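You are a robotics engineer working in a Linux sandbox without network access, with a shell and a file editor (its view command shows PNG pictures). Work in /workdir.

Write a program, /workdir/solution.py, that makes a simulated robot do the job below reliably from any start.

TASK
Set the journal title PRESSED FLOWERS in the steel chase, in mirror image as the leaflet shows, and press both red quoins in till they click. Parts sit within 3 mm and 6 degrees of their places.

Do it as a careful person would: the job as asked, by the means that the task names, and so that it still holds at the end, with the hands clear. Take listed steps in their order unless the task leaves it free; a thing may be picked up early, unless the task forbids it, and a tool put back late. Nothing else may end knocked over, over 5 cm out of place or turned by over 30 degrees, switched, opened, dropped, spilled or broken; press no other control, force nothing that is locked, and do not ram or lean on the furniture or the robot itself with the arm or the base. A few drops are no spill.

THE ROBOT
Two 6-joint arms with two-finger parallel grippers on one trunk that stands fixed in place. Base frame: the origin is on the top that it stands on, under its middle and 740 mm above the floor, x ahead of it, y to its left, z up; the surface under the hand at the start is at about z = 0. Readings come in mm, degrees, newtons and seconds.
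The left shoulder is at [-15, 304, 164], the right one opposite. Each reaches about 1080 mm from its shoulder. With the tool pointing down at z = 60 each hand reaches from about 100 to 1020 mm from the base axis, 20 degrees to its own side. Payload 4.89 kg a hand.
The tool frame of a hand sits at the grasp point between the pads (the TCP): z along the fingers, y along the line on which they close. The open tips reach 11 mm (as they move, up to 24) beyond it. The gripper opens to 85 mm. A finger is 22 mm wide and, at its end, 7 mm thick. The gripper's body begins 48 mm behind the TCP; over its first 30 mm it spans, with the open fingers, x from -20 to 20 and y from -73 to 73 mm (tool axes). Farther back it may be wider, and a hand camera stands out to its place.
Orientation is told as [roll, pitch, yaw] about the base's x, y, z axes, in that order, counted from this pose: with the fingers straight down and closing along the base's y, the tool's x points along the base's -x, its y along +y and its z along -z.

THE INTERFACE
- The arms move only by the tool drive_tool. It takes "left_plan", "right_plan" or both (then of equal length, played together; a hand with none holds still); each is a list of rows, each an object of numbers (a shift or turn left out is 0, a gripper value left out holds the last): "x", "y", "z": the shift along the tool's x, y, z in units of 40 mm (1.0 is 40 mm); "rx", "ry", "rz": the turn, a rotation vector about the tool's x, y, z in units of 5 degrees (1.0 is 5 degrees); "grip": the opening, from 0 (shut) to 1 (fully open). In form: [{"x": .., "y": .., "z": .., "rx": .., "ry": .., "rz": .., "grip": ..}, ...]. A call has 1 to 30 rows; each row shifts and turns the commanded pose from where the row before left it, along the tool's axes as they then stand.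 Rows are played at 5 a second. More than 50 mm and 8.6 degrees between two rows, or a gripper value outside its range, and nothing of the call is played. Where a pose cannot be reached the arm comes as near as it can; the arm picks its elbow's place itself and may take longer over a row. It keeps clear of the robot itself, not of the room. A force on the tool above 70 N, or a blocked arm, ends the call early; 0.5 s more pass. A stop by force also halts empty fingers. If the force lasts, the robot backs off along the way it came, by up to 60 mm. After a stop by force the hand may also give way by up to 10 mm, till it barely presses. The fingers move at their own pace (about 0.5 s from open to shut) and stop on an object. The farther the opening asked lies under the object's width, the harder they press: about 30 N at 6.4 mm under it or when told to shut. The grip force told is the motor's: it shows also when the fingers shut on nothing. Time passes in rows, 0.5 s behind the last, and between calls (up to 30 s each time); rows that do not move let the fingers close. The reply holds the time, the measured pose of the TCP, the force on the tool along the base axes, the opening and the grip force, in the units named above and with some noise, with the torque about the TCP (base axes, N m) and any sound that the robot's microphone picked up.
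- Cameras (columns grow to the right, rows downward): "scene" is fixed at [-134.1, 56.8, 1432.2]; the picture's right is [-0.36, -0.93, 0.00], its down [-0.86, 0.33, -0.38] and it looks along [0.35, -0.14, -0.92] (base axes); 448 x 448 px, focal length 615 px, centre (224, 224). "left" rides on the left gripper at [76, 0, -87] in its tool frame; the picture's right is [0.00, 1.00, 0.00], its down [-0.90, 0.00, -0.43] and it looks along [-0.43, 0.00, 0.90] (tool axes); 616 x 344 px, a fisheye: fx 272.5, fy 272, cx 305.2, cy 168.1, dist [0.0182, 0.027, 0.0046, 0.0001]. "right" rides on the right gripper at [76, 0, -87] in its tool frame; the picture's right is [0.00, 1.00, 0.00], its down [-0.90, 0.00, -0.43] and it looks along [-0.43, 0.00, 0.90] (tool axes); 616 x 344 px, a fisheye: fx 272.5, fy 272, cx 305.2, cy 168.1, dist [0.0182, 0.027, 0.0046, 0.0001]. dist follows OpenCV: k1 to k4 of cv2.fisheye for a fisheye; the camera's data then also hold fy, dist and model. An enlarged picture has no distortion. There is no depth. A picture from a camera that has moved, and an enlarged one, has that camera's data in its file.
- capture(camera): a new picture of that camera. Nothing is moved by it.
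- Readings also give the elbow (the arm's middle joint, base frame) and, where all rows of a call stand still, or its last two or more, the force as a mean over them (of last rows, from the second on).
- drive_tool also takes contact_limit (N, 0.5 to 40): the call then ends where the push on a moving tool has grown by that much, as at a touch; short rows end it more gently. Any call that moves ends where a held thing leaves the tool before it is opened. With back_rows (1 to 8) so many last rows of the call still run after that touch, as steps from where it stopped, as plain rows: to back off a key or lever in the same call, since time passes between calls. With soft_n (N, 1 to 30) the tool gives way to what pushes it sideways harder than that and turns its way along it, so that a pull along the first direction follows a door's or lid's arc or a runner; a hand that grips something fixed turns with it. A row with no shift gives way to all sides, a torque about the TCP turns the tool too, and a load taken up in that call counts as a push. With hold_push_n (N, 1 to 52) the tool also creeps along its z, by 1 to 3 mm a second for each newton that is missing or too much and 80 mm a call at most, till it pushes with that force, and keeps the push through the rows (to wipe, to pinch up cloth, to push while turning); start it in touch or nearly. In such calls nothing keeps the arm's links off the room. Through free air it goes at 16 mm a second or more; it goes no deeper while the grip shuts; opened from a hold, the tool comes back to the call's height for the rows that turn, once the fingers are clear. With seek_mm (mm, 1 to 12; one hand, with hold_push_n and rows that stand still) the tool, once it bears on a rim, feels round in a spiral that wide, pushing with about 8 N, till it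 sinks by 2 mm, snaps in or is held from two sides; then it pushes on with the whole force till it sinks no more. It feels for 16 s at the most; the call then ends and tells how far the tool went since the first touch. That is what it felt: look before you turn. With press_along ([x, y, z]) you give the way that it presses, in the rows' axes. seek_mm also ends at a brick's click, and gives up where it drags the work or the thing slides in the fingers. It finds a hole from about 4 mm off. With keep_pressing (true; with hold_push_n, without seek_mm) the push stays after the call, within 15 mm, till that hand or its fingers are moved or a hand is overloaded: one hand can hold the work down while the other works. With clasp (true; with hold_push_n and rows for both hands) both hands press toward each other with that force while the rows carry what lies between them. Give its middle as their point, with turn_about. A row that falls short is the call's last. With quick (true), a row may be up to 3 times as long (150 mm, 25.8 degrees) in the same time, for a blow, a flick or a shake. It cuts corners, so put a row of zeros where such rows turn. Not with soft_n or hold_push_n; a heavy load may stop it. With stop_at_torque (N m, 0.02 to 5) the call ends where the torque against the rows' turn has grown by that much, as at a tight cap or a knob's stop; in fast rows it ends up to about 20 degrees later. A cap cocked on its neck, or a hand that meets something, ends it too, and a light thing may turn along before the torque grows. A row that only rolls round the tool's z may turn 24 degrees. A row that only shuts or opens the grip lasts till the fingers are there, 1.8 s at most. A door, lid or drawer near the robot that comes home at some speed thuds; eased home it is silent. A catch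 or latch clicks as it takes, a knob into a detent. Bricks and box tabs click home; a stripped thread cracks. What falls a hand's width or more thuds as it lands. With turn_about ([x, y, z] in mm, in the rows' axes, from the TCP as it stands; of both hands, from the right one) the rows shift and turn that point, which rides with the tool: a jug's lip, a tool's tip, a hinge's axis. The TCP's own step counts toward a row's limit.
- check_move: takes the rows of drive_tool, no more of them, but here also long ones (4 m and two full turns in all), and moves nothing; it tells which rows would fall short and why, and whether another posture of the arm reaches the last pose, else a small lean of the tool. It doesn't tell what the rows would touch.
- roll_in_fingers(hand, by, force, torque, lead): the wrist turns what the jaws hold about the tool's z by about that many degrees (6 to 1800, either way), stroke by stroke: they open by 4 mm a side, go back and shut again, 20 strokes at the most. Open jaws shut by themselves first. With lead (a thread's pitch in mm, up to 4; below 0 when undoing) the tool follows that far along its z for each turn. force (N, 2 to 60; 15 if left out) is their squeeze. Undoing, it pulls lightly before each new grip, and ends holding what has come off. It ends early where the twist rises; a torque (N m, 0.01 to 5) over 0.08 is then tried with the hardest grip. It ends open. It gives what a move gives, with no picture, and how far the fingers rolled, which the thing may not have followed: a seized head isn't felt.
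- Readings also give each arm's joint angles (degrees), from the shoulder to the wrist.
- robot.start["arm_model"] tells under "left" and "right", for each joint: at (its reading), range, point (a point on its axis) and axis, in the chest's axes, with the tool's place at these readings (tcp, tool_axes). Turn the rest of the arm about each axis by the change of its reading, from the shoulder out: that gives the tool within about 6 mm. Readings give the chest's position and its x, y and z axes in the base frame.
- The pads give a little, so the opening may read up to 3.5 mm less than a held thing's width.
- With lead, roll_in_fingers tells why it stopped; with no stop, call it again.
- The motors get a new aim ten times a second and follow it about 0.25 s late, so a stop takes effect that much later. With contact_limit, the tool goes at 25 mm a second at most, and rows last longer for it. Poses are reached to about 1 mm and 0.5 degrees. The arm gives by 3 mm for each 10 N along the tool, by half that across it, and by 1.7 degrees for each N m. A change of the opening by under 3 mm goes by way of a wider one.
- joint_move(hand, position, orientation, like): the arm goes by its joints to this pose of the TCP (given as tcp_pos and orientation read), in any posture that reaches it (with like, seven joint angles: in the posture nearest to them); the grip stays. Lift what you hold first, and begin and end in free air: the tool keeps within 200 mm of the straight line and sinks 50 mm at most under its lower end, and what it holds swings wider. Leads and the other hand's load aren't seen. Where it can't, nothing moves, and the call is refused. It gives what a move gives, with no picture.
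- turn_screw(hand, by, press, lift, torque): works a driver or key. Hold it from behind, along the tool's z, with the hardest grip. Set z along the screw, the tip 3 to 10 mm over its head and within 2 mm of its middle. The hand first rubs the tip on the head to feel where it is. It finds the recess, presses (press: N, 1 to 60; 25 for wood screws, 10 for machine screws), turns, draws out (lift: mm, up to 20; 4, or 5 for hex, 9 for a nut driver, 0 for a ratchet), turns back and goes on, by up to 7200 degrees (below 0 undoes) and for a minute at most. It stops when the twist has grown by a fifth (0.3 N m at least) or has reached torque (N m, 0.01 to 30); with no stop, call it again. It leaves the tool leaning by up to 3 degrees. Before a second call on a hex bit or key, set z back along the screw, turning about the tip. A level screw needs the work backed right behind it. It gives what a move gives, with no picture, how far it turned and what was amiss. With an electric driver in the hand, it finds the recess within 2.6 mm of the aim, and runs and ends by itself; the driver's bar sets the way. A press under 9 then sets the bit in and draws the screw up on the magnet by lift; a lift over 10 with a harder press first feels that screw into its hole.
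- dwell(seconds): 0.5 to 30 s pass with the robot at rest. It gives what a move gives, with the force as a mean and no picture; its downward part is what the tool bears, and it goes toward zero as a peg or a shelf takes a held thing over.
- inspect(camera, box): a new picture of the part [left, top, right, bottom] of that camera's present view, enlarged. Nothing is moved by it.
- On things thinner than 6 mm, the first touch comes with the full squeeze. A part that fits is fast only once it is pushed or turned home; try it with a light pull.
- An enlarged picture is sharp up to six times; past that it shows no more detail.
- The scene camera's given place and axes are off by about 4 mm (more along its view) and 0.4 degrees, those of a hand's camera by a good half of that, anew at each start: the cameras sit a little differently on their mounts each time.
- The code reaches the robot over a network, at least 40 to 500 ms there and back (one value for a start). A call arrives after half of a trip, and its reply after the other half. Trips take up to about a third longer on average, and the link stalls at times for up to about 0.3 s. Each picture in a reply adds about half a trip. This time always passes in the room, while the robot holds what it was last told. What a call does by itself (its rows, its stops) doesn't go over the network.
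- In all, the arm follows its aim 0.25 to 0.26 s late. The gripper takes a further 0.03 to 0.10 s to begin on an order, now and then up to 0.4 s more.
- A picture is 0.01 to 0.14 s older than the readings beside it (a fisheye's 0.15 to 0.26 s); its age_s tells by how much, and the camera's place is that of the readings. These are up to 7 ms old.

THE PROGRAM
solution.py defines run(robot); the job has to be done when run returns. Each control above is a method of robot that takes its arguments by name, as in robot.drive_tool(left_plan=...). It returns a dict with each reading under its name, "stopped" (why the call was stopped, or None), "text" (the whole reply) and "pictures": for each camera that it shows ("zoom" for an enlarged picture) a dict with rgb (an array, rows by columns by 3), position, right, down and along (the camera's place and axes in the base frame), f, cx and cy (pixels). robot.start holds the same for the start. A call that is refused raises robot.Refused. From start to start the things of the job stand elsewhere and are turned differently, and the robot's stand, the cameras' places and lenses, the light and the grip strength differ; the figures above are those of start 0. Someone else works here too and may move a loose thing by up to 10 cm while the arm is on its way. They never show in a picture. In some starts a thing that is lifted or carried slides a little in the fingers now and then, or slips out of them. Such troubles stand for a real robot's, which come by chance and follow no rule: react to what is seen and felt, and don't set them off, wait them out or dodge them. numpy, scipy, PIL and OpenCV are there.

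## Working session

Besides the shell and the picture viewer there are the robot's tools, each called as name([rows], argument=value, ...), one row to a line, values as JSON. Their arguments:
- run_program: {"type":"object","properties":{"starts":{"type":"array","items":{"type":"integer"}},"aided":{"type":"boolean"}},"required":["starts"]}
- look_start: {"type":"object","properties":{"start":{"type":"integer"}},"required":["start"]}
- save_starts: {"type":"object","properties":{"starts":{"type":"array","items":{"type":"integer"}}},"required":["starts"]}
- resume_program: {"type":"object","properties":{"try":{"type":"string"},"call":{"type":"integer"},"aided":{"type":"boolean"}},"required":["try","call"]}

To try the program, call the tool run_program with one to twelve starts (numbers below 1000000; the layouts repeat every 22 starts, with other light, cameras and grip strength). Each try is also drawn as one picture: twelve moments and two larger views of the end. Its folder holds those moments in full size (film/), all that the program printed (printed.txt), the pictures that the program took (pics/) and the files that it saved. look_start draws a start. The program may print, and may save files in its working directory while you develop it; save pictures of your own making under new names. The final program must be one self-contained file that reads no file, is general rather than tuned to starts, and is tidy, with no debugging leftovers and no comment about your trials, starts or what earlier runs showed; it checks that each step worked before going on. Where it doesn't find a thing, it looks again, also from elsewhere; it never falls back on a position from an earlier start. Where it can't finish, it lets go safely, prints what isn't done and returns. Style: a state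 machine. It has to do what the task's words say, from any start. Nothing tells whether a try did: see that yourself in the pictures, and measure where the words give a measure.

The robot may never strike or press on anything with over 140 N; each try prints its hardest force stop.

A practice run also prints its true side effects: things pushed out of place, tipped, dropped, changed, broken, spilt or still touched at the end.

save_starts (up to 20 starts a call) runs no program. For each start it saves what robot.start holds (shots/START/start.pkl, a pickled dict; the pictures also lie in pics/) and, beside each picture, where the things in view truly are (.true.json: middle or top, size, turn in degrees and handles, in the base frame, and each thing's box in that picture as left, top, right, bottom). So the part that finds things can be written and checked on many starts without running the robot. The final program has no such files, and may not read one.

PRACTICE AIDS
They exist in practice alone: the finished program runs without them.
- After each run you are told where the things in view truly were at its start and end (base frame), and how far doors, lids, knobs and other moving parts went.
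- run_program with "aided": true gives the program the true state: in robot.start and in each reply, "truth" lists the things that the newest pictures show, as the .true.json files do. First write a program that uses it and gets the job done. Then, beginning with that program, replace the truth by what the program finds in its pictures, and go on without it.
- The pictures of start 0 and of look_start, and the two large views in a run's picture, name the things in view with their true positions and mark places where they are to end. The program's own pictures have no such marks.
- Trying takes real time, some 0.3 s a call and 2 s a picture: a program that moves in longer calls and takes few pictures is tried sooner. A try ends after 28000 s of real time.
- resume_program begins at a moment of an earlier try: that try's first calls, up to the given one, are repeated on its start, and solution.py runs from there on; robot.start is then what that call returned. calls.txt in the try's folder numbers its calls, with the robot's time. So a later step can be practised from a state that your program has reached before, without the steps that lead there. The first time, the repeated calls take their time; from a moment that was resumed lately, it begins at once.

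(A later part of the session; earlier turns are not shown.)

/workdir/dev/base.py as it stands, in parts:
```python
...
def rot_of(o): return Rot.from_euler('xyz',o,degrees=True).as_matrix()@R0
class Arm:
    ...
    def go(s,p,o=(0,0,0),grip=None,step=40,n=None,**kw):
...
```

View /workdir/dev/v.png

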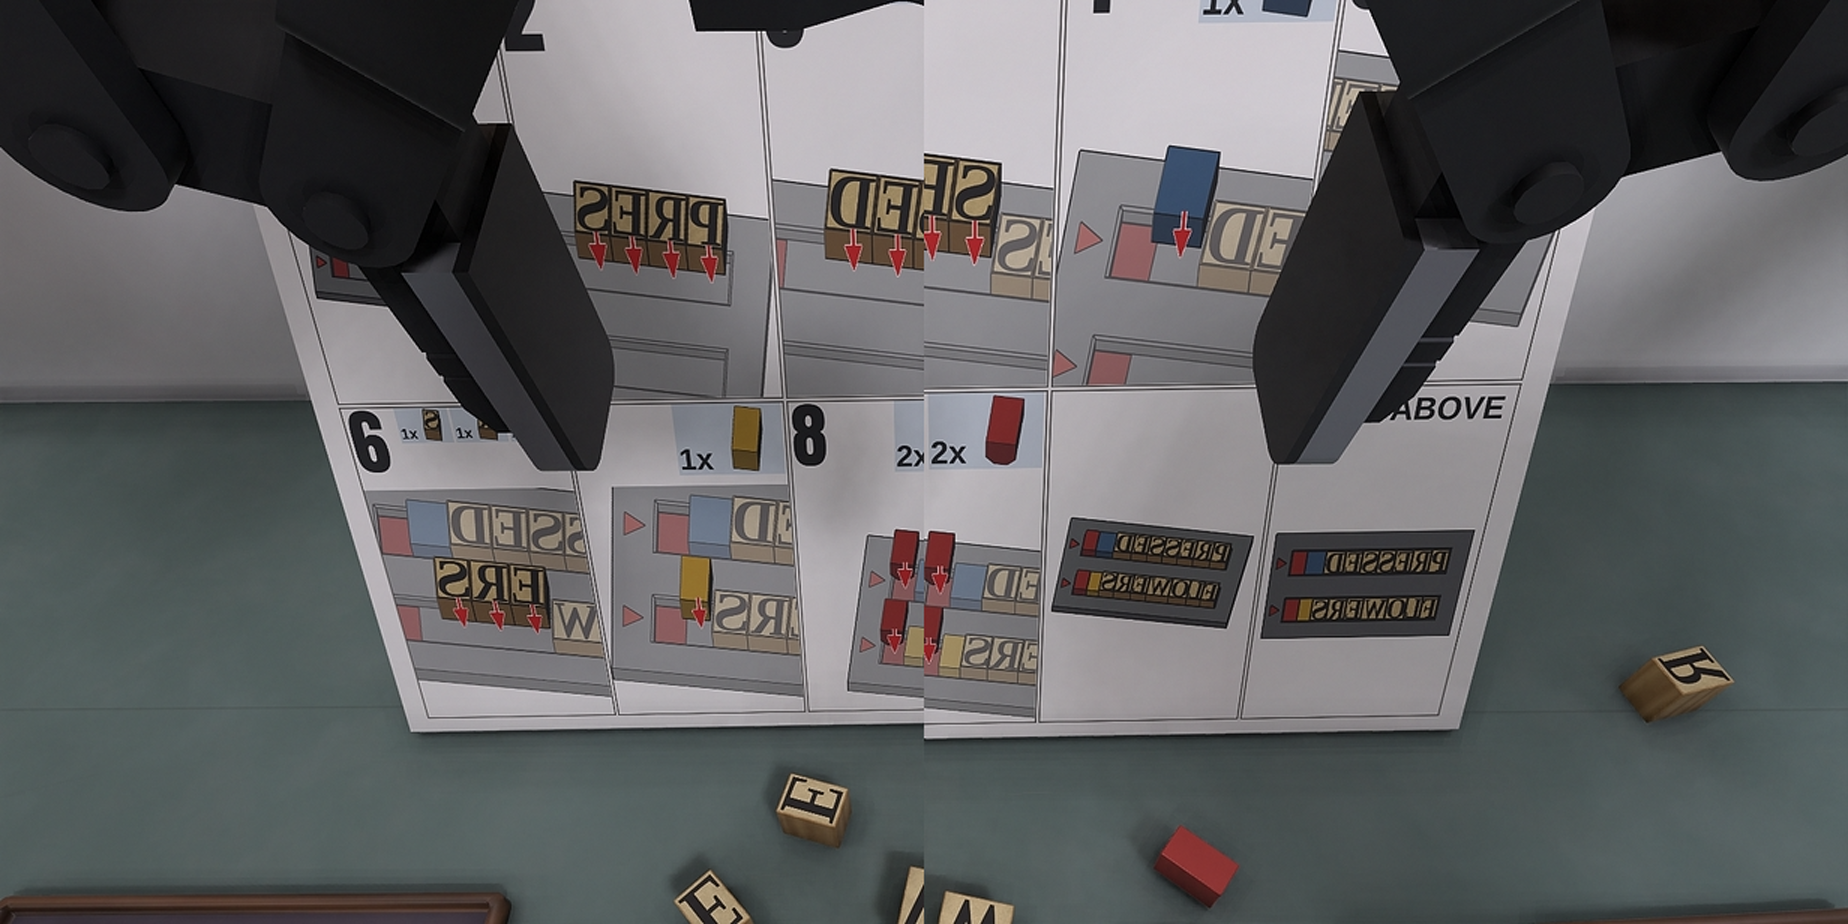

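View /workdir/dev/v2.png

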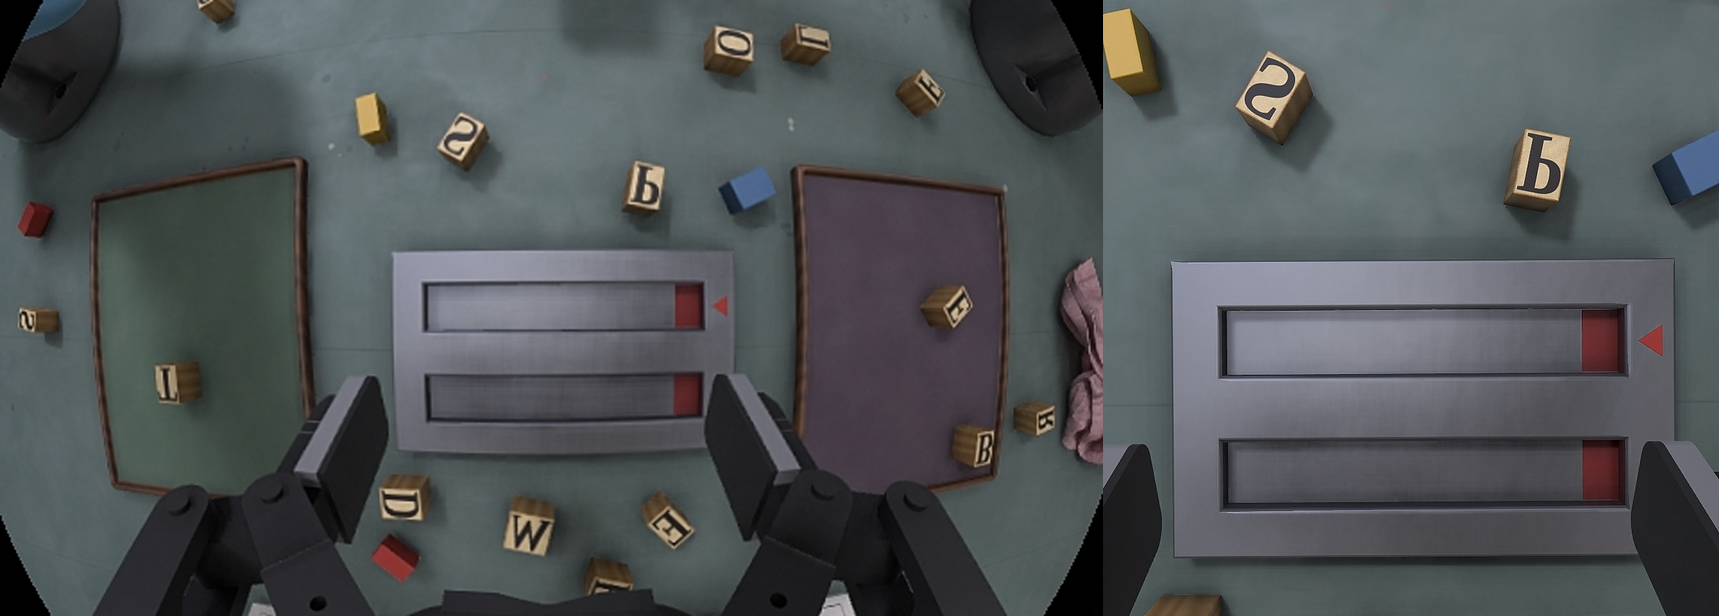

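```bash
cd /workdir; cat >> dev/base.py <<'E'
def proj(cam,P):
    P=np.atleast_2d(P)-cam['position']
    x,y,z=P@cam['right'],P@cam['down'],P@cam['along']
    if cam.get('model')=='fisheye':
        r=np.hypot(x,y)+1e-9;th=np.arctan2(r,z);k=cam['dist']
        td=th*(1+k[0]*th**2+k[1]*th**4+k[2]*th**6+k[3]*th**8)
        return np.c_[cam['cx']+cam['f']*td*x/r,cam['cy']+cam['fy']*td*y/r]
    return np.c_[cam['cx']+cam['f']*x/z,cam['cy']+cam['f']*y/z]
E
cat dev/base.py > solution.py; cat >> solution.py <<'E'
from scipy.spatial.transform import Rotation as Rot
def run(robot):
    st=robot.start
    L=Arm(robot,'left',st)
    log=[]
    def shot(tag,P=None,half=60):
        r=robot.capture(camera='left');c=r['pictures']['left']
        log.append((tag,L.r,c))
        if P is not None:
            for p,h in zip(P,half):
                u,v=proj(c,np.array(p,float))[0]
                b=[int(max(0,u-h)),int(max(0,v-h)),int(min(616,u+h)),int(min(344,v+h))]
                z=robot.inspect(camera='left',box=b); print(tag,b,z['text'])
                log.append((tag+'z',L.r,z['pictures']['zoom']))
    L.go([420,-80,200],(0,0,0))
    shot('leaf',[(510,-130,60),(510,-30,60)],[50,50])
    L.go([420,-80,120],(0,0,0))
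    shot('quoin',[(433,-103,10)],[50])
    L.go([385,-60,70],(0,0,-30))
    shot('quoin2',[(433,-103,10)],[50])
    for yaw in (0,90,-90):
        a=np.radians(yaw);d=np.array([np.cos(a),np.sin(a),0])
        L.go(np.array([300,10,150])+d*0,(0,20,yaw))
        L.go(L.p,(0,20,yaw))
        shot('chase%d'%yaw,[(300,10,13)],[115])
    for yaw,p in ((0,(300,70)),(90,(322,80)),(-90,(322,60)),(-90,(322,-65))):
        a=np.radians(yaw);d=np.array([np.cos(a),np.sin(a),0])
        L.go(np.array([p[0],p[1],60])+d*30,(0,0,yaw))
        shot('end%d'%yaw,[(p[0],p[1],13)],[70])
    L.go([300,10,200],(0,0,0))
    pickle.dump(log,open('look7.pkl','wb'))
    for tgt in ([115,-302,30],[55,-235,30],[60,250,30],[88,104,30],[42,220,30]):
        p0,R=L.p.copy(),L.R.copy()
        rows=L.rows([tgt[0],tgt[1],200],R,n=1)+L.rows(tgt,R,n=1)
        L.p,L.R=p0,R
        r=robot.check_move(left_plan=rows); print(tgt,r)
E
```

```text
(no output)
```

run_program(starts=[7])

```text
start 7: the program ran to its end; ended at 47 s after 40 calls; force stops 0; side effects: none; picture: runs/005_start7/film.png
truly, at the start (base frame, mm): steel chase middle [300.0, 10.0, 7.0], turned -90.0 degrees; letter p block middle [211.0, 53.0, 12.0], turned -101.0 degrees; letter r block middle [500.0, -300.0, 12.0], turned 14.0 degrees; letter e block middle [277.0, 261.0, 18.0], turned -144.0 degrees; letter s block middle [55.0, -235.0, 12.0], turned 110.0 degrees; letter s block middle [283.0, -400.0, 12.0], turned -7.0 degrees; letter e block middle [399.0, 69.0, 12.0], turned 134.0 degrees; letter d block middle [384.0, -82.0, 12.0], turned -179.0 degrees; wide spacer block middle [209.0, 116.0, 10.0], turned -155.0 degrees; letter f block middle [130.0, 259.0, 12.0], turned -41.0 degrees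; letter l block middle [109.0, 167.0, 12.0], turned -4.0 degrees; letter o block middle [121.0, 111.0, 12.0], turned -7.0 degrees; letter w block middle [400.0, -11.0, 12.0], turned 77.0 degrees; letter e block middle [440.0, 35.0, 12.0], turned 164.0 degrees; letter r block middle [365.0, 377.0, 12.0], turned -172.0 degrees; letter s block middle [183.0, -45.0, 12.0], turned -121.0 degrees
truly, at the end (base frame, mm): steel chase middle [300.0, 10.0, 7.0], turned -90.0 degrees; letter p block middle [211.0, 53.0, 12.0], turned -101.0 degrees; letter r block middle [500.0, -300.0, 12.0], turned 14.0 degrees; letter e block middle [277.0, 261.0, 18.0], turned -144.0 degrees; letter s block middle [55.0, -235.0, 12.0], turned 110.0 degrees; letter s block middle [283.0, -400.0, 12.0], turned -7.0 degrees; letter e block middle [399.0, 69.0, 12.0], turned 134.0 degrees; letter d block middle [384.0, -82.0, 12.0], turned -179.0 degrees; wide spacer block middle [209.0, 116.0, 10.0], turned -155.0 degrees; letter f block middle [130.0, 259.0, 12.0], turned -41.0 degrees; letter l block middle [109.0, 167.0, 12.0], turned -4.0 degrees; letter o block middle [121.0, 111.0, 12.0], turned -7.0 degrees; letter w block middle [400.0, -11.0, 12.0], turned 77.0 degrees; letter e block middle [440.0, 35.0, 12.0], turned 164.0 degrees; letter s block middle [183.0, -45.0, 12.0], turned -121.0 degrees; narrow spacer block middle [165.0, -101.0, 10.0], turned -79.0 degrees
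y of its own
left go [322.  30.  60.] (0, 0, -90) -> [322.2, 30.9, 58.9] [-0.1, 0.0, -90.2] [-0.4, 0.3, -0.4] 85.1 None [] 38.5
end-90 [235, 68, 375, 208] 4.12 times; it has an f, cx and cy of its own
left go [322. -95.  60.] (0, 0, -90) -> [323.1, -93.5, 59.6] [-0.1, 0.2, -90.0] [0.0, 0.4, 0.2] 85.1 None [] 40.9
end-90 [232, 68, 372, 208] 4.12 times; it has an f, cx and cy of its own
left go [300  10 200] (0, 0, 0) -> [301.8, 11.3, 201.6] [-0.3, -0.2, 0.0] [-0.6, -0.5, -0.2] 85.1 None [] 45.0
[115, -302, 30] {'stopped': None, 'text': 'left hand would fall short: row 1, 2 (row 1: the arm would meet the other arm; short by 137.0 mm and 0.0 degrees; no clear posture reaches the last pose from here)', 'left hand would fall short': 'row 1, 2 (row 1: the arm would meet the other arm; short by 137.0 mm and 0.0 degrees; no clear posture reaches the last pose from here)', 'pictures': {}}
[55, -235, 30] {'stopped': None, 'text': 'left hand would fall short: row 1, 2 (row 1: the arm would meet the other arm; short by 135.0 mm and 0.0 degrees; no clear posture reaches the last pose from here)', 'left hand would fall short': 'row 1, 2 (row 1: the arm would meet the other arm; short by 135.0 mm and 0.0 degrees; no clear posture reaches the last pose from here)', 'pictures': {}}
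[60, 250, 30] {'stopped': None, 'text': "left hand would fall short: row 1, 2 (row 1: the arm would meet the robot's body; short by 11.0 mm and 0.0 degrees; no clear posture reaches the last pose from here; it does with the tool turned by [21.0, 21.0, 0.0] degrees about the base axes)", 'left hand would fall short': "row 1, 2 (row 1: the arm would meet the robot's body; short by 11.0 mm and 0.0 degrees; no clear posture reaches the last pose from here; it does with the tool turned by [21.0, 21.0, 0.0] degrees about the base axes)", 'pictures': {}}
[88, 104, 30] {'stopped': None, 'text': 'every row is in reach', 'every row is in reach': '', 'pictures': {}}
[42, 220, 30] {'stopped': None, 'text': "left hand would fall short: row 2 (row 2: the arm would meet the robot's body; short by 101.0 mm and 0.0 degrees; no clear posture reaches the last pose from here; it does with the tool turned by [11.0, 11.0, 0.0] degrees about the base axes)", 'left hand would fall short': "row 2 (row 2: the arm would meet the robot's body; short by 101.0 mm and 0.0 degrees; no clear posture reaches the last pose from here; it does with the tool turned by [11.0, 11.0, 0.0] degrees about the base axes)", 'pictures': {}}
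```

```bash
cd /workdir; ls . runs/005_start7 runs/005_start7/pics | grep -v json | tr '\n' ' '; cat > dev/v.py <<'E'
import sys,cv2,numpy as np
# usage: v.py out cols scale files...
out=sys.argv[1];cols=int(sys.argv[2]);sc=float(sys.argv[3]);fs=sys.argv[4:]
ims=[cv2.imread(f) for f in fs]
H=max(i.shape[0] for i in ims);W=max(i.shape[1] for i in ims)
T=[]
for i,f in zip(ims,fs):
    t=np.zeros((H,W,3),np.uint8);t[:i.shape[0],:i.shape[1]]=i
    t=cv2.resize(t,None,fx=sc,fy=sc,interpolation=cv2.INTER_AREA if sc<1 else cv2.INTER_CUBIC)
    cv2.putText(t,f.split('/')[-1][:-4],(3,14),0,.45,(0,255,255),1);T.append(t)
while len(T)%cols:T.append(np.zeros_like(T[0]))
cv2.imwrite(out,np.vstack([np.hstack(T[i:i+cols]) for i in range(0,len(T),cols)]))
E
Z=(runs/005_start7/pics/*zoom.png); python3 dev/v.py dev/v.png 3 1 ${Z[@]:0:6};  python3 dev/v.py dev/v2.png 3 1 ${Z[@]:6:6}
```

```text
.: dev pics runs shots solution.py start0  runs/005_start7: calls.txt film film.png look7.pkl pics printed.txt solution.py  runs/005_start7/pics: 000_left.png 000_right.png 000_scene.png 002_left.png 003_zoom.png 004_zoom.png 006_left.png 008_zoom.png 010_left.png 011_zoom.png 015_left.png 016_zoom.png 019_left.png 021_zoom.png 025_left.png 026_zoom.png 029_left.png 030_zoom.png 032_left.png 033_zoom.png 036_left.png 037_zoom.png 039_left.png 040_zoom.png 
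```

View /workdir/dev/v.png

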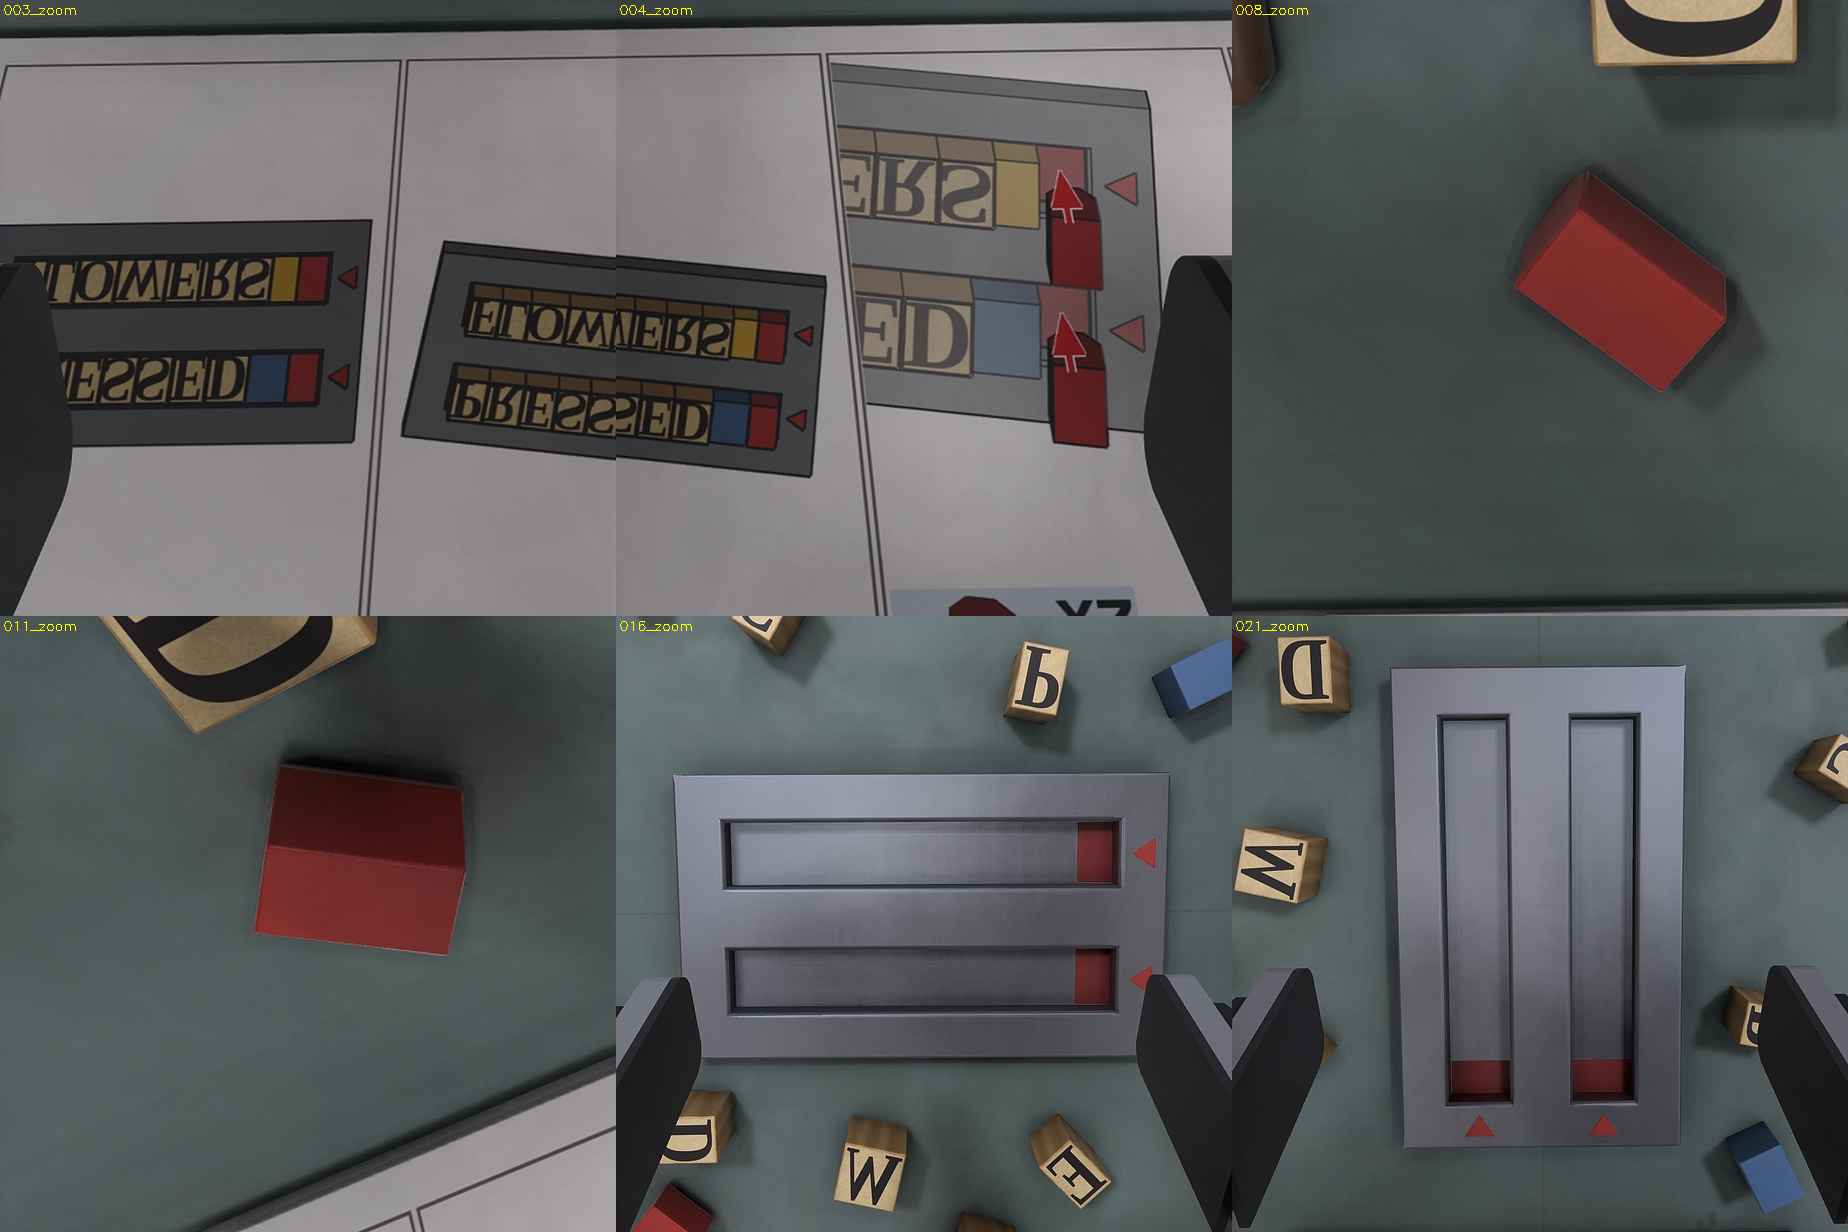

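View /workdir/dev/v2.png

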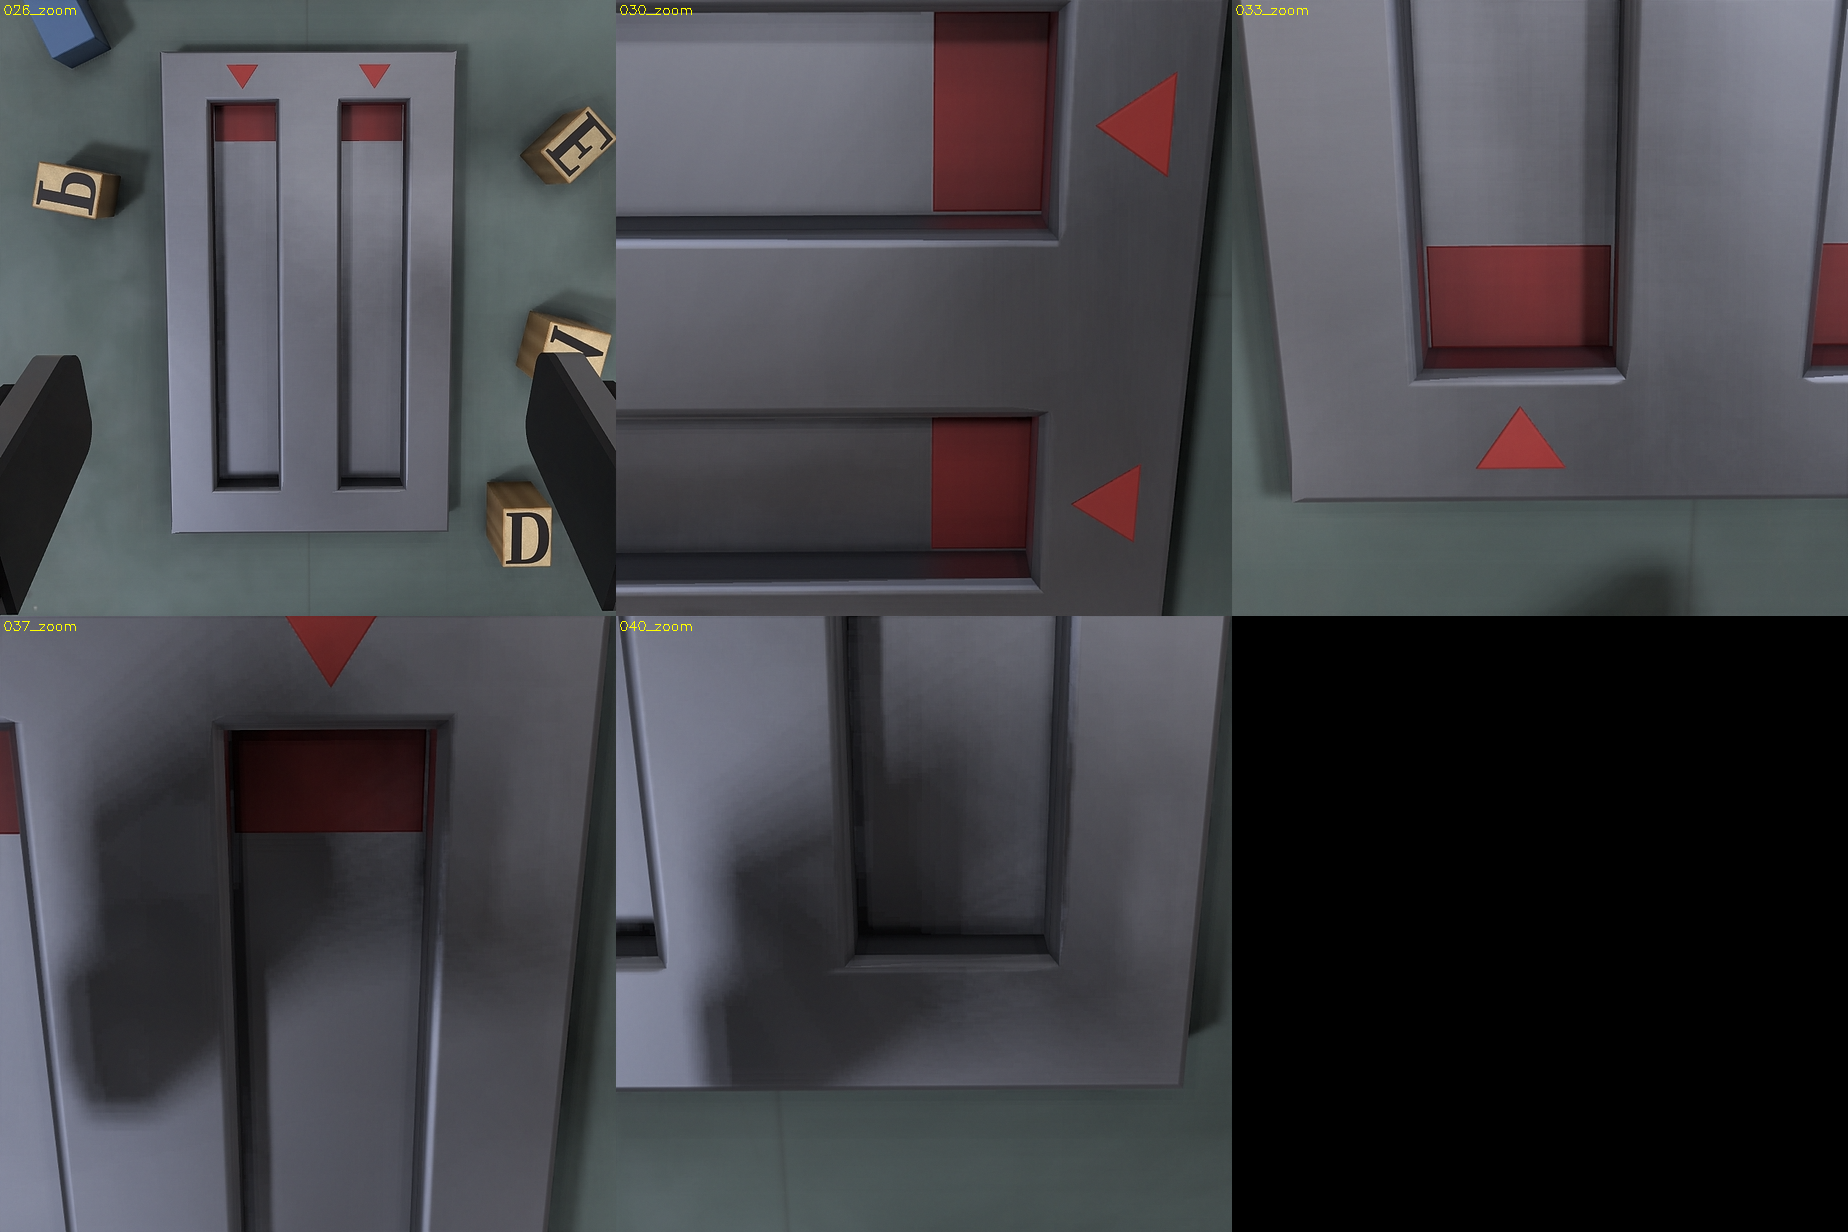

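```bash
cd /workdir; cat > dev/rect.py <<'E'
import sys; sys.path.insert(0,'dev')
from base import *
def rectify(cam,o,yaw,hx,hy,res):
    a=np.radians(yaw);ex=np.array([np.cos(a),np.sin(a),0]);ey=np.array([-np.sin(a),np.cos(a),0])
    xs=np.arange(-hx,hx+1e-6,1/res);ys=np.arange(hy,-hy-1e-6,-1/res)
    X,Y=np.meshgrid(xs,ys)
    P=np.array(o,float)+X.reshape(-1,1)*ex+Y.reshape(-1,1)*ey
    uv=proj(cam,P).astype(np.float32).reshape(X.shape+(2,))
    return cv2.remap(cam['rgb'],uv[...,0],uv[...,1],cv2.INTER_CUBIC)
if __name__=='__main__':
    log=pickle.load(open('runs/005_start7/look7.pkl','rb'))
    out=[]
    for tag,r,c in log:
        Rt=rot_of(r['left_orientation']);p=np.array(r['left_tcp_pos'])
        C=np.c_[c['right'],c['down'],c['along']]
        print(tag,np.round(Rt.T@(c['position']-p),2),np.round(Rot.from_matrix(Rt.T@C).as_euler('xyz',degrees=True),2),c['f'],c['cx'],c['cy'],c['rgb'].shape)
        if tag.startswith('chase') and tag.endswith('z'):
            im=rectify(c,(300,10,13),-90,105,65,4)[:,:,::-1].copy()
            for x in range(-100,101,10): cv2.line(im,((x+105)*4,0),((x+105)*4,8 if x%50 else 20),(0,255,255),1)
            for y in range(-60,61,10): cv2.line(im,(0,(65-y)*4),(8 if y%50 else 20,(65-y)*4),(0,255,255),1)
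            out.append(im)
    out.append(out[0]*0)
    cv2.imwrite('dev/v.png',np.vstack([np.hstack(out[:2]),np.hstack(out[2:])]))
E
python3 dev/rect.py; cat runs/005_start7/printed.txt | grep go
```

```text
leaf [ 7.54e+01  5.00e-02 -8.77e+01] [-25.5   -0.14  90.02] 272.5 305.2 168.1 (344, 616, 3)
leafz [ 75.4    0.15 -87.7 ] [-25.49  -0.15  90.02] 1541.5 598.5 12.3 (616, 616, 3)
leafz [ 75.3    0.15 -87.7 ] [-25.49  -0.15  90.02] 1538.0 1.6 12.3 (616, 616, 3)
quoin [ 75.9  -0.4 -87.5] [-2.549e+01 -4.000e-02  9.003e+01] 272.5 305.2 168.1 (344, 616, 3)
quoinz [ 75.9  -0.3 -87.5] [-2.549e+01 -4.000e-02  9.003e+01] 1612.3 483.2 358.7 (616, 616, 3)
quoin2 [ 75.73  -0.36 -87.87] [-2.546e+01 -6.000e-02  8.985e+01] 272.5 305.2 168.1 (344, 616, 3)
quoin2z [ 75.68  -0.45 -87.87] [-2.544e+01 -5.000e-02  8.982e+01] 1478.1 424.4 -174.6 (616, 616, 3)
chase0 [ 76.17  -0.33 -87.66] [-2.551e+01 -6.000e-02  9.000e+01] 272.5 305.2 168.1 (344, 616, 3)
chase0z [ 76.17  -0.33 -87.66] [-2.551e+01 -7.000e-02  9.000e+01] 636.5 302.4 257.6 (616, 616, 3)
chase90 [ 7.628e+01  8.000e-02 -8.744e+01] [-2.548e+01  4.000e-02  9.005e+01] 272.5 305.2 168.1 (344, 616, 3)
chase90z [ 7.619e+01  8.000e-02 -8.747e+01] [-2.548e+01  3.000e-02  9.005e+01] 634.2 308.4 249.1 (616, 616, 3)
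chase-90 [ 75.69   0.12 -87.52] [-2.552e+01  1.000e-02  9.001e+01] 272.5 305.2 168.1 (344, 616, 3)
chase-90z [ 75.59   0.12 -87.55] [-2.552e+01  1.000e-02  9.001e+01] 634.8 308.4 251.9 (616, 616, 3)
end0 [ 75.75  -0.45 -87.77] [-2.547e+01 -8.000e-02  8.998e+01] 272.5 305.2 168.1 (344, 616, 3)
end0z [ 75.75  -0.35 -87.87] [-2.547e+01 -7.000e-02  9.002e+01] 1119.8 294.9 457.2 (616, 616, 3)
end90 [ 76.05   0.4  -87.77] [-2.550e+01 -1.000e-02  9.013e+01] 272.5 305.2 168.1 (344, 616, 3)
end90z [ 76.15   0.5  -87.77] [-2.551e+01 -1.000e-02  9.019e+01] 1124.4 308.9 439.6 (616, 616, 3)
end-90 [ 75.7   -0.42 -87.7 ] [-2.553e+01  4.000e-02  8.993e+01] 272.5 305.2 168.1 (344, 616, 3)
end-90z [ 75.7   -0.42 -87.7 ] [-2.555e+01  5.000e-02  8.988e+01] 1123.5 308.6 443.7 (616, 616, 3)
end-90 [ 7.581e+01  5.000e-02 -8.744e+01] [-2.571e+01  5.000e-02  9.003e+01] 272.5 305.2 168.1 (344, 616, 3)
end-90z [ 7.601e+01  5.000e-02 -8.734e+01] [-2.574e+01  5.000e-02  9.002e+01] 1122.6 322.5 443.9 (616, 616, 3)
left go [420 -80 200] (0, 0, 0) -> [421.5, -81.4, 199.3] [0.1, 0.0, 0.0] [0.4, 0.1, 0.9] 85.1 None [] 2.3
left go [420 -80 120] (0, 0, 0) -> [420.1, -80.0, 122.3] [0.0, 0.0, 0.0] [-0.1, -0.1, 0.1] 85.1 None [] 4.8
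left go [385 -60  70] (0, 0, -30) -> [386.3, -60.0, 70.6] [0.0, 0.1, -30.2] [0.0, 1.0, 0.8] 85.1 None [] 7.4
left go [300.  10. 150.] (0, 20, 0) -> [301.6, 8.9, 149.3] [-0.2, 19.9, 0.0] [-0.7, -0.4, -0.3] 85.1 None [] 10.1
left go [300.  10. 150.] (0, 20, 0) -> [301.8, 8.6, 149.8] [-0.1, 20.1, -0.1] [0.0, 0.5, -0.1] 85.1 None [] 11.1
left go [300.  10. 150.] (0, 20, 90) -> [300.4, 9.9, 149.8] [0.1, 20.2, 90.0] [0.2, 0.0, -0.7] 85.1 None [] 15.1
left go [300.  10. 150.] (0, 20, 90) -> [300.3, 10.0, 149.7] [0.1, 20.2, 89.9] [-0.2, 0.5, 0.0] 85.1 None [] 16.1
left go [300.  10. 150.] (0, 20, -90) -> [299.2, 9.6, 149.8] [0.2, 20.1, -89.9] [0.1, 0.1, -0.3] 85.1 None [] 22.5
left go [300.  10. 150.] (0, 20, -90) -> [298.9, 9.6, 149.8] [0.1, 20.1, -89.9] [0.6, -0.4, 0.3] 85.1 None [] 23.5
left go [330.  70.  60.] (0, 0, 0) -> [330.4, 69.0, 60.2] [0.1, 0.1, 0.0] [-0.3, -0.3, 0.8] 85.1 None [] 27.9
left go [322. 110.  60.] (0, 0, 90) -> [322.6, 109.0, 59.2] [0.0, 0.1, 90.0] [0.6, 0.0, -0.3] 85.1 None [] 32.0
left go [322.  30.  60.] (0, 0, -90) -> [322.2, 30.9, 58.9] [-0.1, 0.0, -90.2] [-0.4, 0.3, -0.4] 85.1 None [] 38.5
left go [322. -95.  60.] (0, 0, -90) -> [323.1, -93.5, 59.6] [-0.1, 0.2, -90.0] [0.0, 0.4, 0.2] 85.1 None [] 40.9
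left go [300  10 200] (0, 0, 0) -> [301.8, 11.3, 201.6] [-0.3, -0.2, 0.0] [-0.6, -0.5, -0.2] 85.1 None [] 45.0
```

View /workdir/dev/v.png

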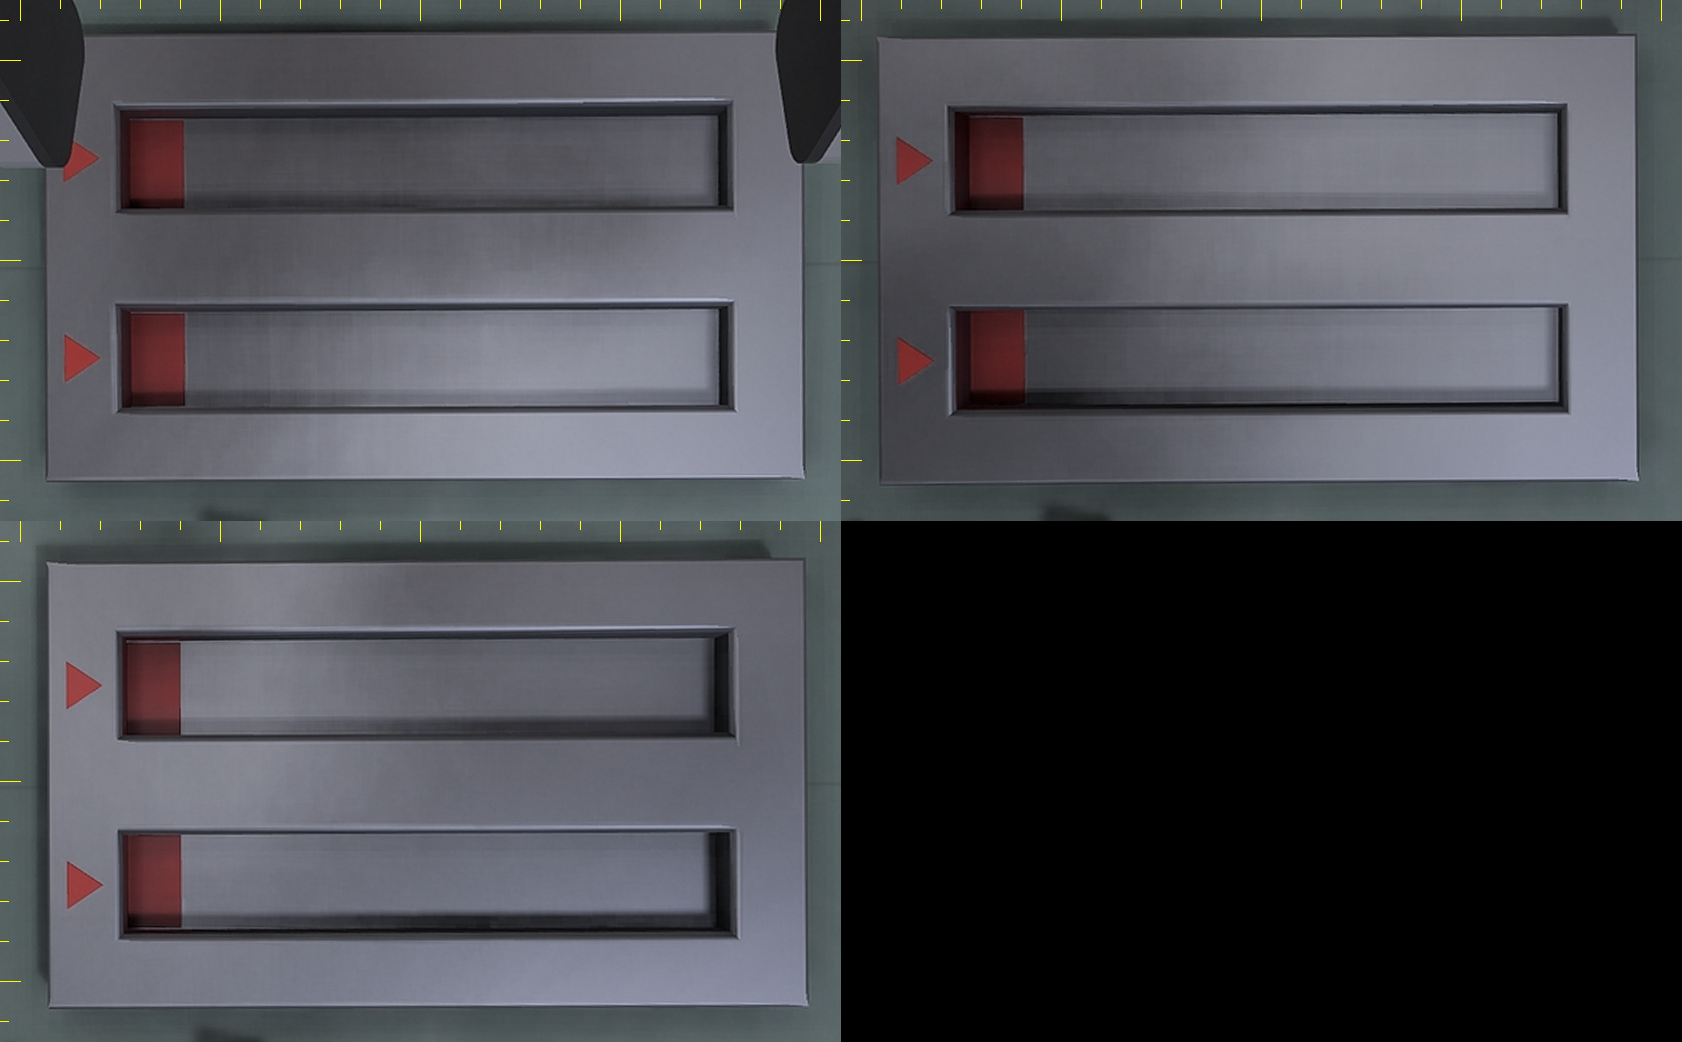

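```bash
cd /workdir; cat dev/base.py > solution.py; cat >> solution.py <<'E'
def run(robot):
    st=robot.start
    L=Arm(robot,'left',st)
    log=[]
    def cap():
        r=robot.capture(camera='left');c=r['pictures']['left'];print('  cam',c['position'],c['along'],[k for k in r if k!='pictures'][:6]);return c
    def shot(tag,P=None,half=60):
        c=cap();log.append((tag,L.r,c))
        u,v=proj(c,np.array(P,float))[0];h=half
        b=[int(max(0,u-h)),int(max(0,v-h)),int(min(616,u+h)),int(min(344,v+h))]
        z=robot.inspect(camera='left',box=b)
        log.append((tag+'z',L.r,z['pictures']['zoom']))
    def dw(t=.5):
        r=robot.dwell(seconds=t);L.r=r;print('  dwell',r['left_tcp_pos'],r['left_orientation'],r['left_ft_force'],r['left_opening'],r['left_grip_force'],r['time']);return r
    def sync():
        L.p=np.array(L.r['left_tcp_pos']);
    L.go([300,10,100],(0,0,-90))
    cap();dw();cap();dw(2);dw(5);cap()
    for d in (.5,.5,.5,-.5,-.5,-.5,-.5,2,-2):
        L.go(L.p+[d,d,d],(0,0,-90))
    for g in (0,24,40):
        L.go([300,10,50],(0,0,0),grip=g)
        L.go([300,10,30],(0,0,0),contact_limit=4,n=20);print(L.r['text'][:300]);dw()
        r=robot.drive_tool(left_plan=[dict(z=-.25)]);L.r=r;print(r['left_tcp_pos']);sync()
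    L.go([325,10,50],(0,0,-90),grip=0)
    L.go([325,10,20],(0,0,-90),contact_limit=4,n=30);dw()
    r=robot.drive_tool(left_plan=[dict(z=-.5)]);L.r=r;sync()
    # P
    a=np.radians(-101);ex=np.array([np.cos(a),np.sin(a),0])
    P=np.array([211,53,0])-ex*3.5
    L.go(P+[0,0,80],(0,0,-101),grip=40);shot('hover',(211,53,23),50)
    L.go(P+[0,0,37],(0,0,-101));shot('at',(211,53,23),60)
    L.go(L.p,(0,0,-101),grip=0,n=3);dw()
    L.go(P+[0,0,75],(0,0,-101));shot('held',L.p+ex*3.5-[0,0,14],60)
    T=np.array([325,10-76+8.5+3.5+3,0.])
    L.go(T+[0,0,75],(0,0,-90));L.go(T+[0,0,55],(0,0,-90));shot('over',L.p-[0,3.5,20],60)
    L.go(T+[0,0,36],(0,0,-90),contact_limit=5,n=15);dw()
    r=robot.drive_tool(left_plan=[dict(z=-.025)]);L.r=r;sync();print(r['left_tcp_pos'],r['left_ft_force'])
    L.go(L.p-[0,6,0],(0,0,-90),contact_limit=4,n=10);dw();shot('in',L.p-[0,3.5,20],60)
    r=robot.drive_tool(left_plan=[dict(grip=34/85),{}]);L.r=r;sync();print(r['text'][:300])
    L.go(L.p+[0,0,40],(0,0,-90));shot('done',(325,-57,23),60)
    pickle.dump(log,open('look.pkl','wb'))
E
```

```text
(no output)
```

run_program(starts=[7], aided=true)

```text
start 7: the program ran to its end; ended at 87 s after 58 calls; force stops 0; side effects: none; picture: runs/006_start7/film.png
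truly, at the start (base frame, mm): steel chase middle [300.0, 10.0, 7.0], turned -90.0 degrees; letter p block middle [211.0, 53.0, 12.0], turned -101.0 degrees; letter r block middle [500.0, -300.0, 12.0], turned 14.0 degrees; letter e block middle [277.0, 261.0, 18.0], turned -144.0 degrees; letter s block middle [55.0, -235.0, 12.0], turned 110.0 degrees; letter s block middle [283.0, -400.0, 12.0], turned -7.0 degrees; letter e block middle [399.0, 69.0, 12.0], turned 134.0 degrees; letter d block middle [384.0, -82.0, 12.0], turned -179.0 degrees; wide spacer block middle [209.0, 116.0, 10.0], turned -155.0 degrees; letter f block middle [130.0, 259.0, 12.0], turned -41.0 degrees; letter l block middle [109.0, 167.0, 12.0], turned -4.0 degrees; letter o block middle [121.0, 111.0, 12.0], turned -7.0 degrees; letter w block middle [400.0, -11.0, 12.0], turned 77.0 degrees; letter e block middle [440.0, 35.0, 12.0], turned 164.0 degrees; letter r block middle [365.0, 377.0, 12.0], turned -172.0 degrees; letter s block middle [183.0, -45.0, 12.0], turned -121.0 degrees
truly, at the end (base frame, mm): steel chase middle [300.0, 10.0, 7.0], turned -90.0 degrees; letter p block middle [324.0, -58.0, 16.0], turned -90.0 degrees; letter r block middle [500.0, -300.0, 12.0], turned 14.0 degrees; letter e block middle [277.0, 261.0, 18.0], turned -144.0 degrees; letter s block middle [55.0, -235.0, 12.0], turned 110.0 degrees; letter s block middle [283.0, -400.0, 12.0], turned -7.0 degrees; letter e block middle [399.0, 69.0, 12.0], turned 134.0 degrees; letter d block middle [384.0, -82.0, 12.0], turned -179.0 degrees; wide spacer block middle [209.0, 116.0, 10.0], turned -155.0 degrees; letter l block middle [109.0, 167.0, 12.0], turned -4.0 degrees; letter o block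 middle [121.0, 111.0, 12.0], turned -7.0 degrees; letter w block middle [400.0, -11.0, 12.0], turned 77.0 degrees; letter e block middle [440.0, 35.0, 12.0], turned 164.0 degrees; letter s block middle [183.0, -45.0, 12.0], turned -121.0 degrees; narrow spacer block middle [165.0, -101.0, 10.0], turned -79.0 degrees; red quoin middle [425.0, -92.0, 11.0], turned -39.0 degrees
.7  56.4  80. ] (0, 0, -101) -> [207.3, 58.5, 77.9] [0.1, -0.3, -101.1] [-0.3, -0.1, 0.1] 39.8 None [] 61.2
  cam [222.8 132.4 165.6] [-0.0844 -0.4251 -0.9012] ['stopped', 'text', 'taken', 'truth']
left go [211.7  56.4  37. ] (0, 0, -101) -> [210.6, 57.6, 35.8] [-0.2, -0.1, -101.1] [0.1, -0.1, 0.5] 39.8 None [] 63.2
  cam [225.6 131.7 123.6] [-0.0851 -0.4246 -0.9014] ['stopped', 'text', 'taken', 'truth']
left go [211.7  56.4  37. ] (0, 0, -101) -> [210.8, 57.5, 36.2] [-0.1, -0.2, -101.1] [0.8, 0.1, 0.4] 24.2 None [] 65.7
  dwell [210.8, 57.5, 36.2] [-0.1, -0.2, -101.1] [-0.5, 0.0, 0.0] 24.2 22.3 67.1
left go [211.7  56.4  75. ] (0, 0, -101) -> [211.0, 58.4, 72.2] [-0.1, -0.2, -101.1] [-0.6, -0.1, 0.0] 24.2 None [] 68.1
  cam [225.2 132.3 159.5] [-0.0846 -0.4252 -0.9012] ['stopped', 'text', 'taken', 'truth']
left go [325. -51.  75.] (0, 0, -90) -> [325.3, -53.9, 72.3] [0.1, -0.2, -90.2] [-0.5, 0.2, 0.2] 24.2 None [] 70.7
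left go [325. -51.  55.] (0, 0, -90) -> [325.5, -52.3, 51.8] [0.1, -0.2, -90.2] [-0.6, 0.2, 0.2] 24.2 None [] 71.7
  cam [325.4  23.2 139.5] [-8.000e-04 -4.344e-01 -9.007e-01] ['stopped', 'text', 'taken', 'truth']
left go [325. -51.  36.] (0, 0, -90) -> [324.7, -51.9, 40.1] [0.3, -0.3, -90.2] [0.4, -0.4, 0.5] 24.2 stopped in row 14 (left hand): the force on the tool changed by as much as was asked; the commanded pose now lies on the row's line, as far along as the tool got [] 76.0
  dwell [324.7, -51.8, 40.1] [0.1, -0.2, -90.1] [2.9, 0.0, -0.5] 24.2 22.4 77.3
[324.6, -51.6, 40.8] [3.6, 0.1, -0.7]
left go [324.6 -57.6  40.8] (0, 0, -90) -> [324.2, -53.5, 40.9] [0.4, 0.1, -90.0] [0.1, 1.0, -0.3] 24.2 stopped in row 8 (left hand): the force on the tool changed by as much as was asked; the commanded pose now lies on the row's line, as far along as the tool got [] 80.8
  dwell [324.2, -53.6, 40.9] [0.3, 0.1, -90.0] [-0.6, -0.5, -0.3] 24.2 22.6 82.1
  cam [323.6  21.5 128.7] [ 0.0051 -0.4287 -0.9035] ['stopped', 'text', 'taken', 'truth']
time: 84.4
left_tcp_pos: [323.8, -53.5, 40.9]
left_orientation: [-0.2, 0.2, -90.0]
left_ft_force: [0.4, 0.4, -0.4]
left_mean force: [0.19, 0.05, -0.13]
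left_moment: [0.0, -0.02, 0.02]
left_opening: 34.0
left_grip_force: 0.1
left_joint angles: [46.6, 20.7, 0.0, 114.5, 134.9, 90.0, -43.4]
left_elbow: 
left go [323.8 -53.5  80.9] (0, 0, -90) -> [323.6, -53.5, 81.5] [0.0, 0.1, -90.0] [-0.8, 0.0, -0.2] 34.0 None [] 85.7
  cam [323.6  21.9 169. ] [-7.000e-04 -4.291e-01 -9.033e-01] ['stopped', 'text', 'taken', 'truth']
```

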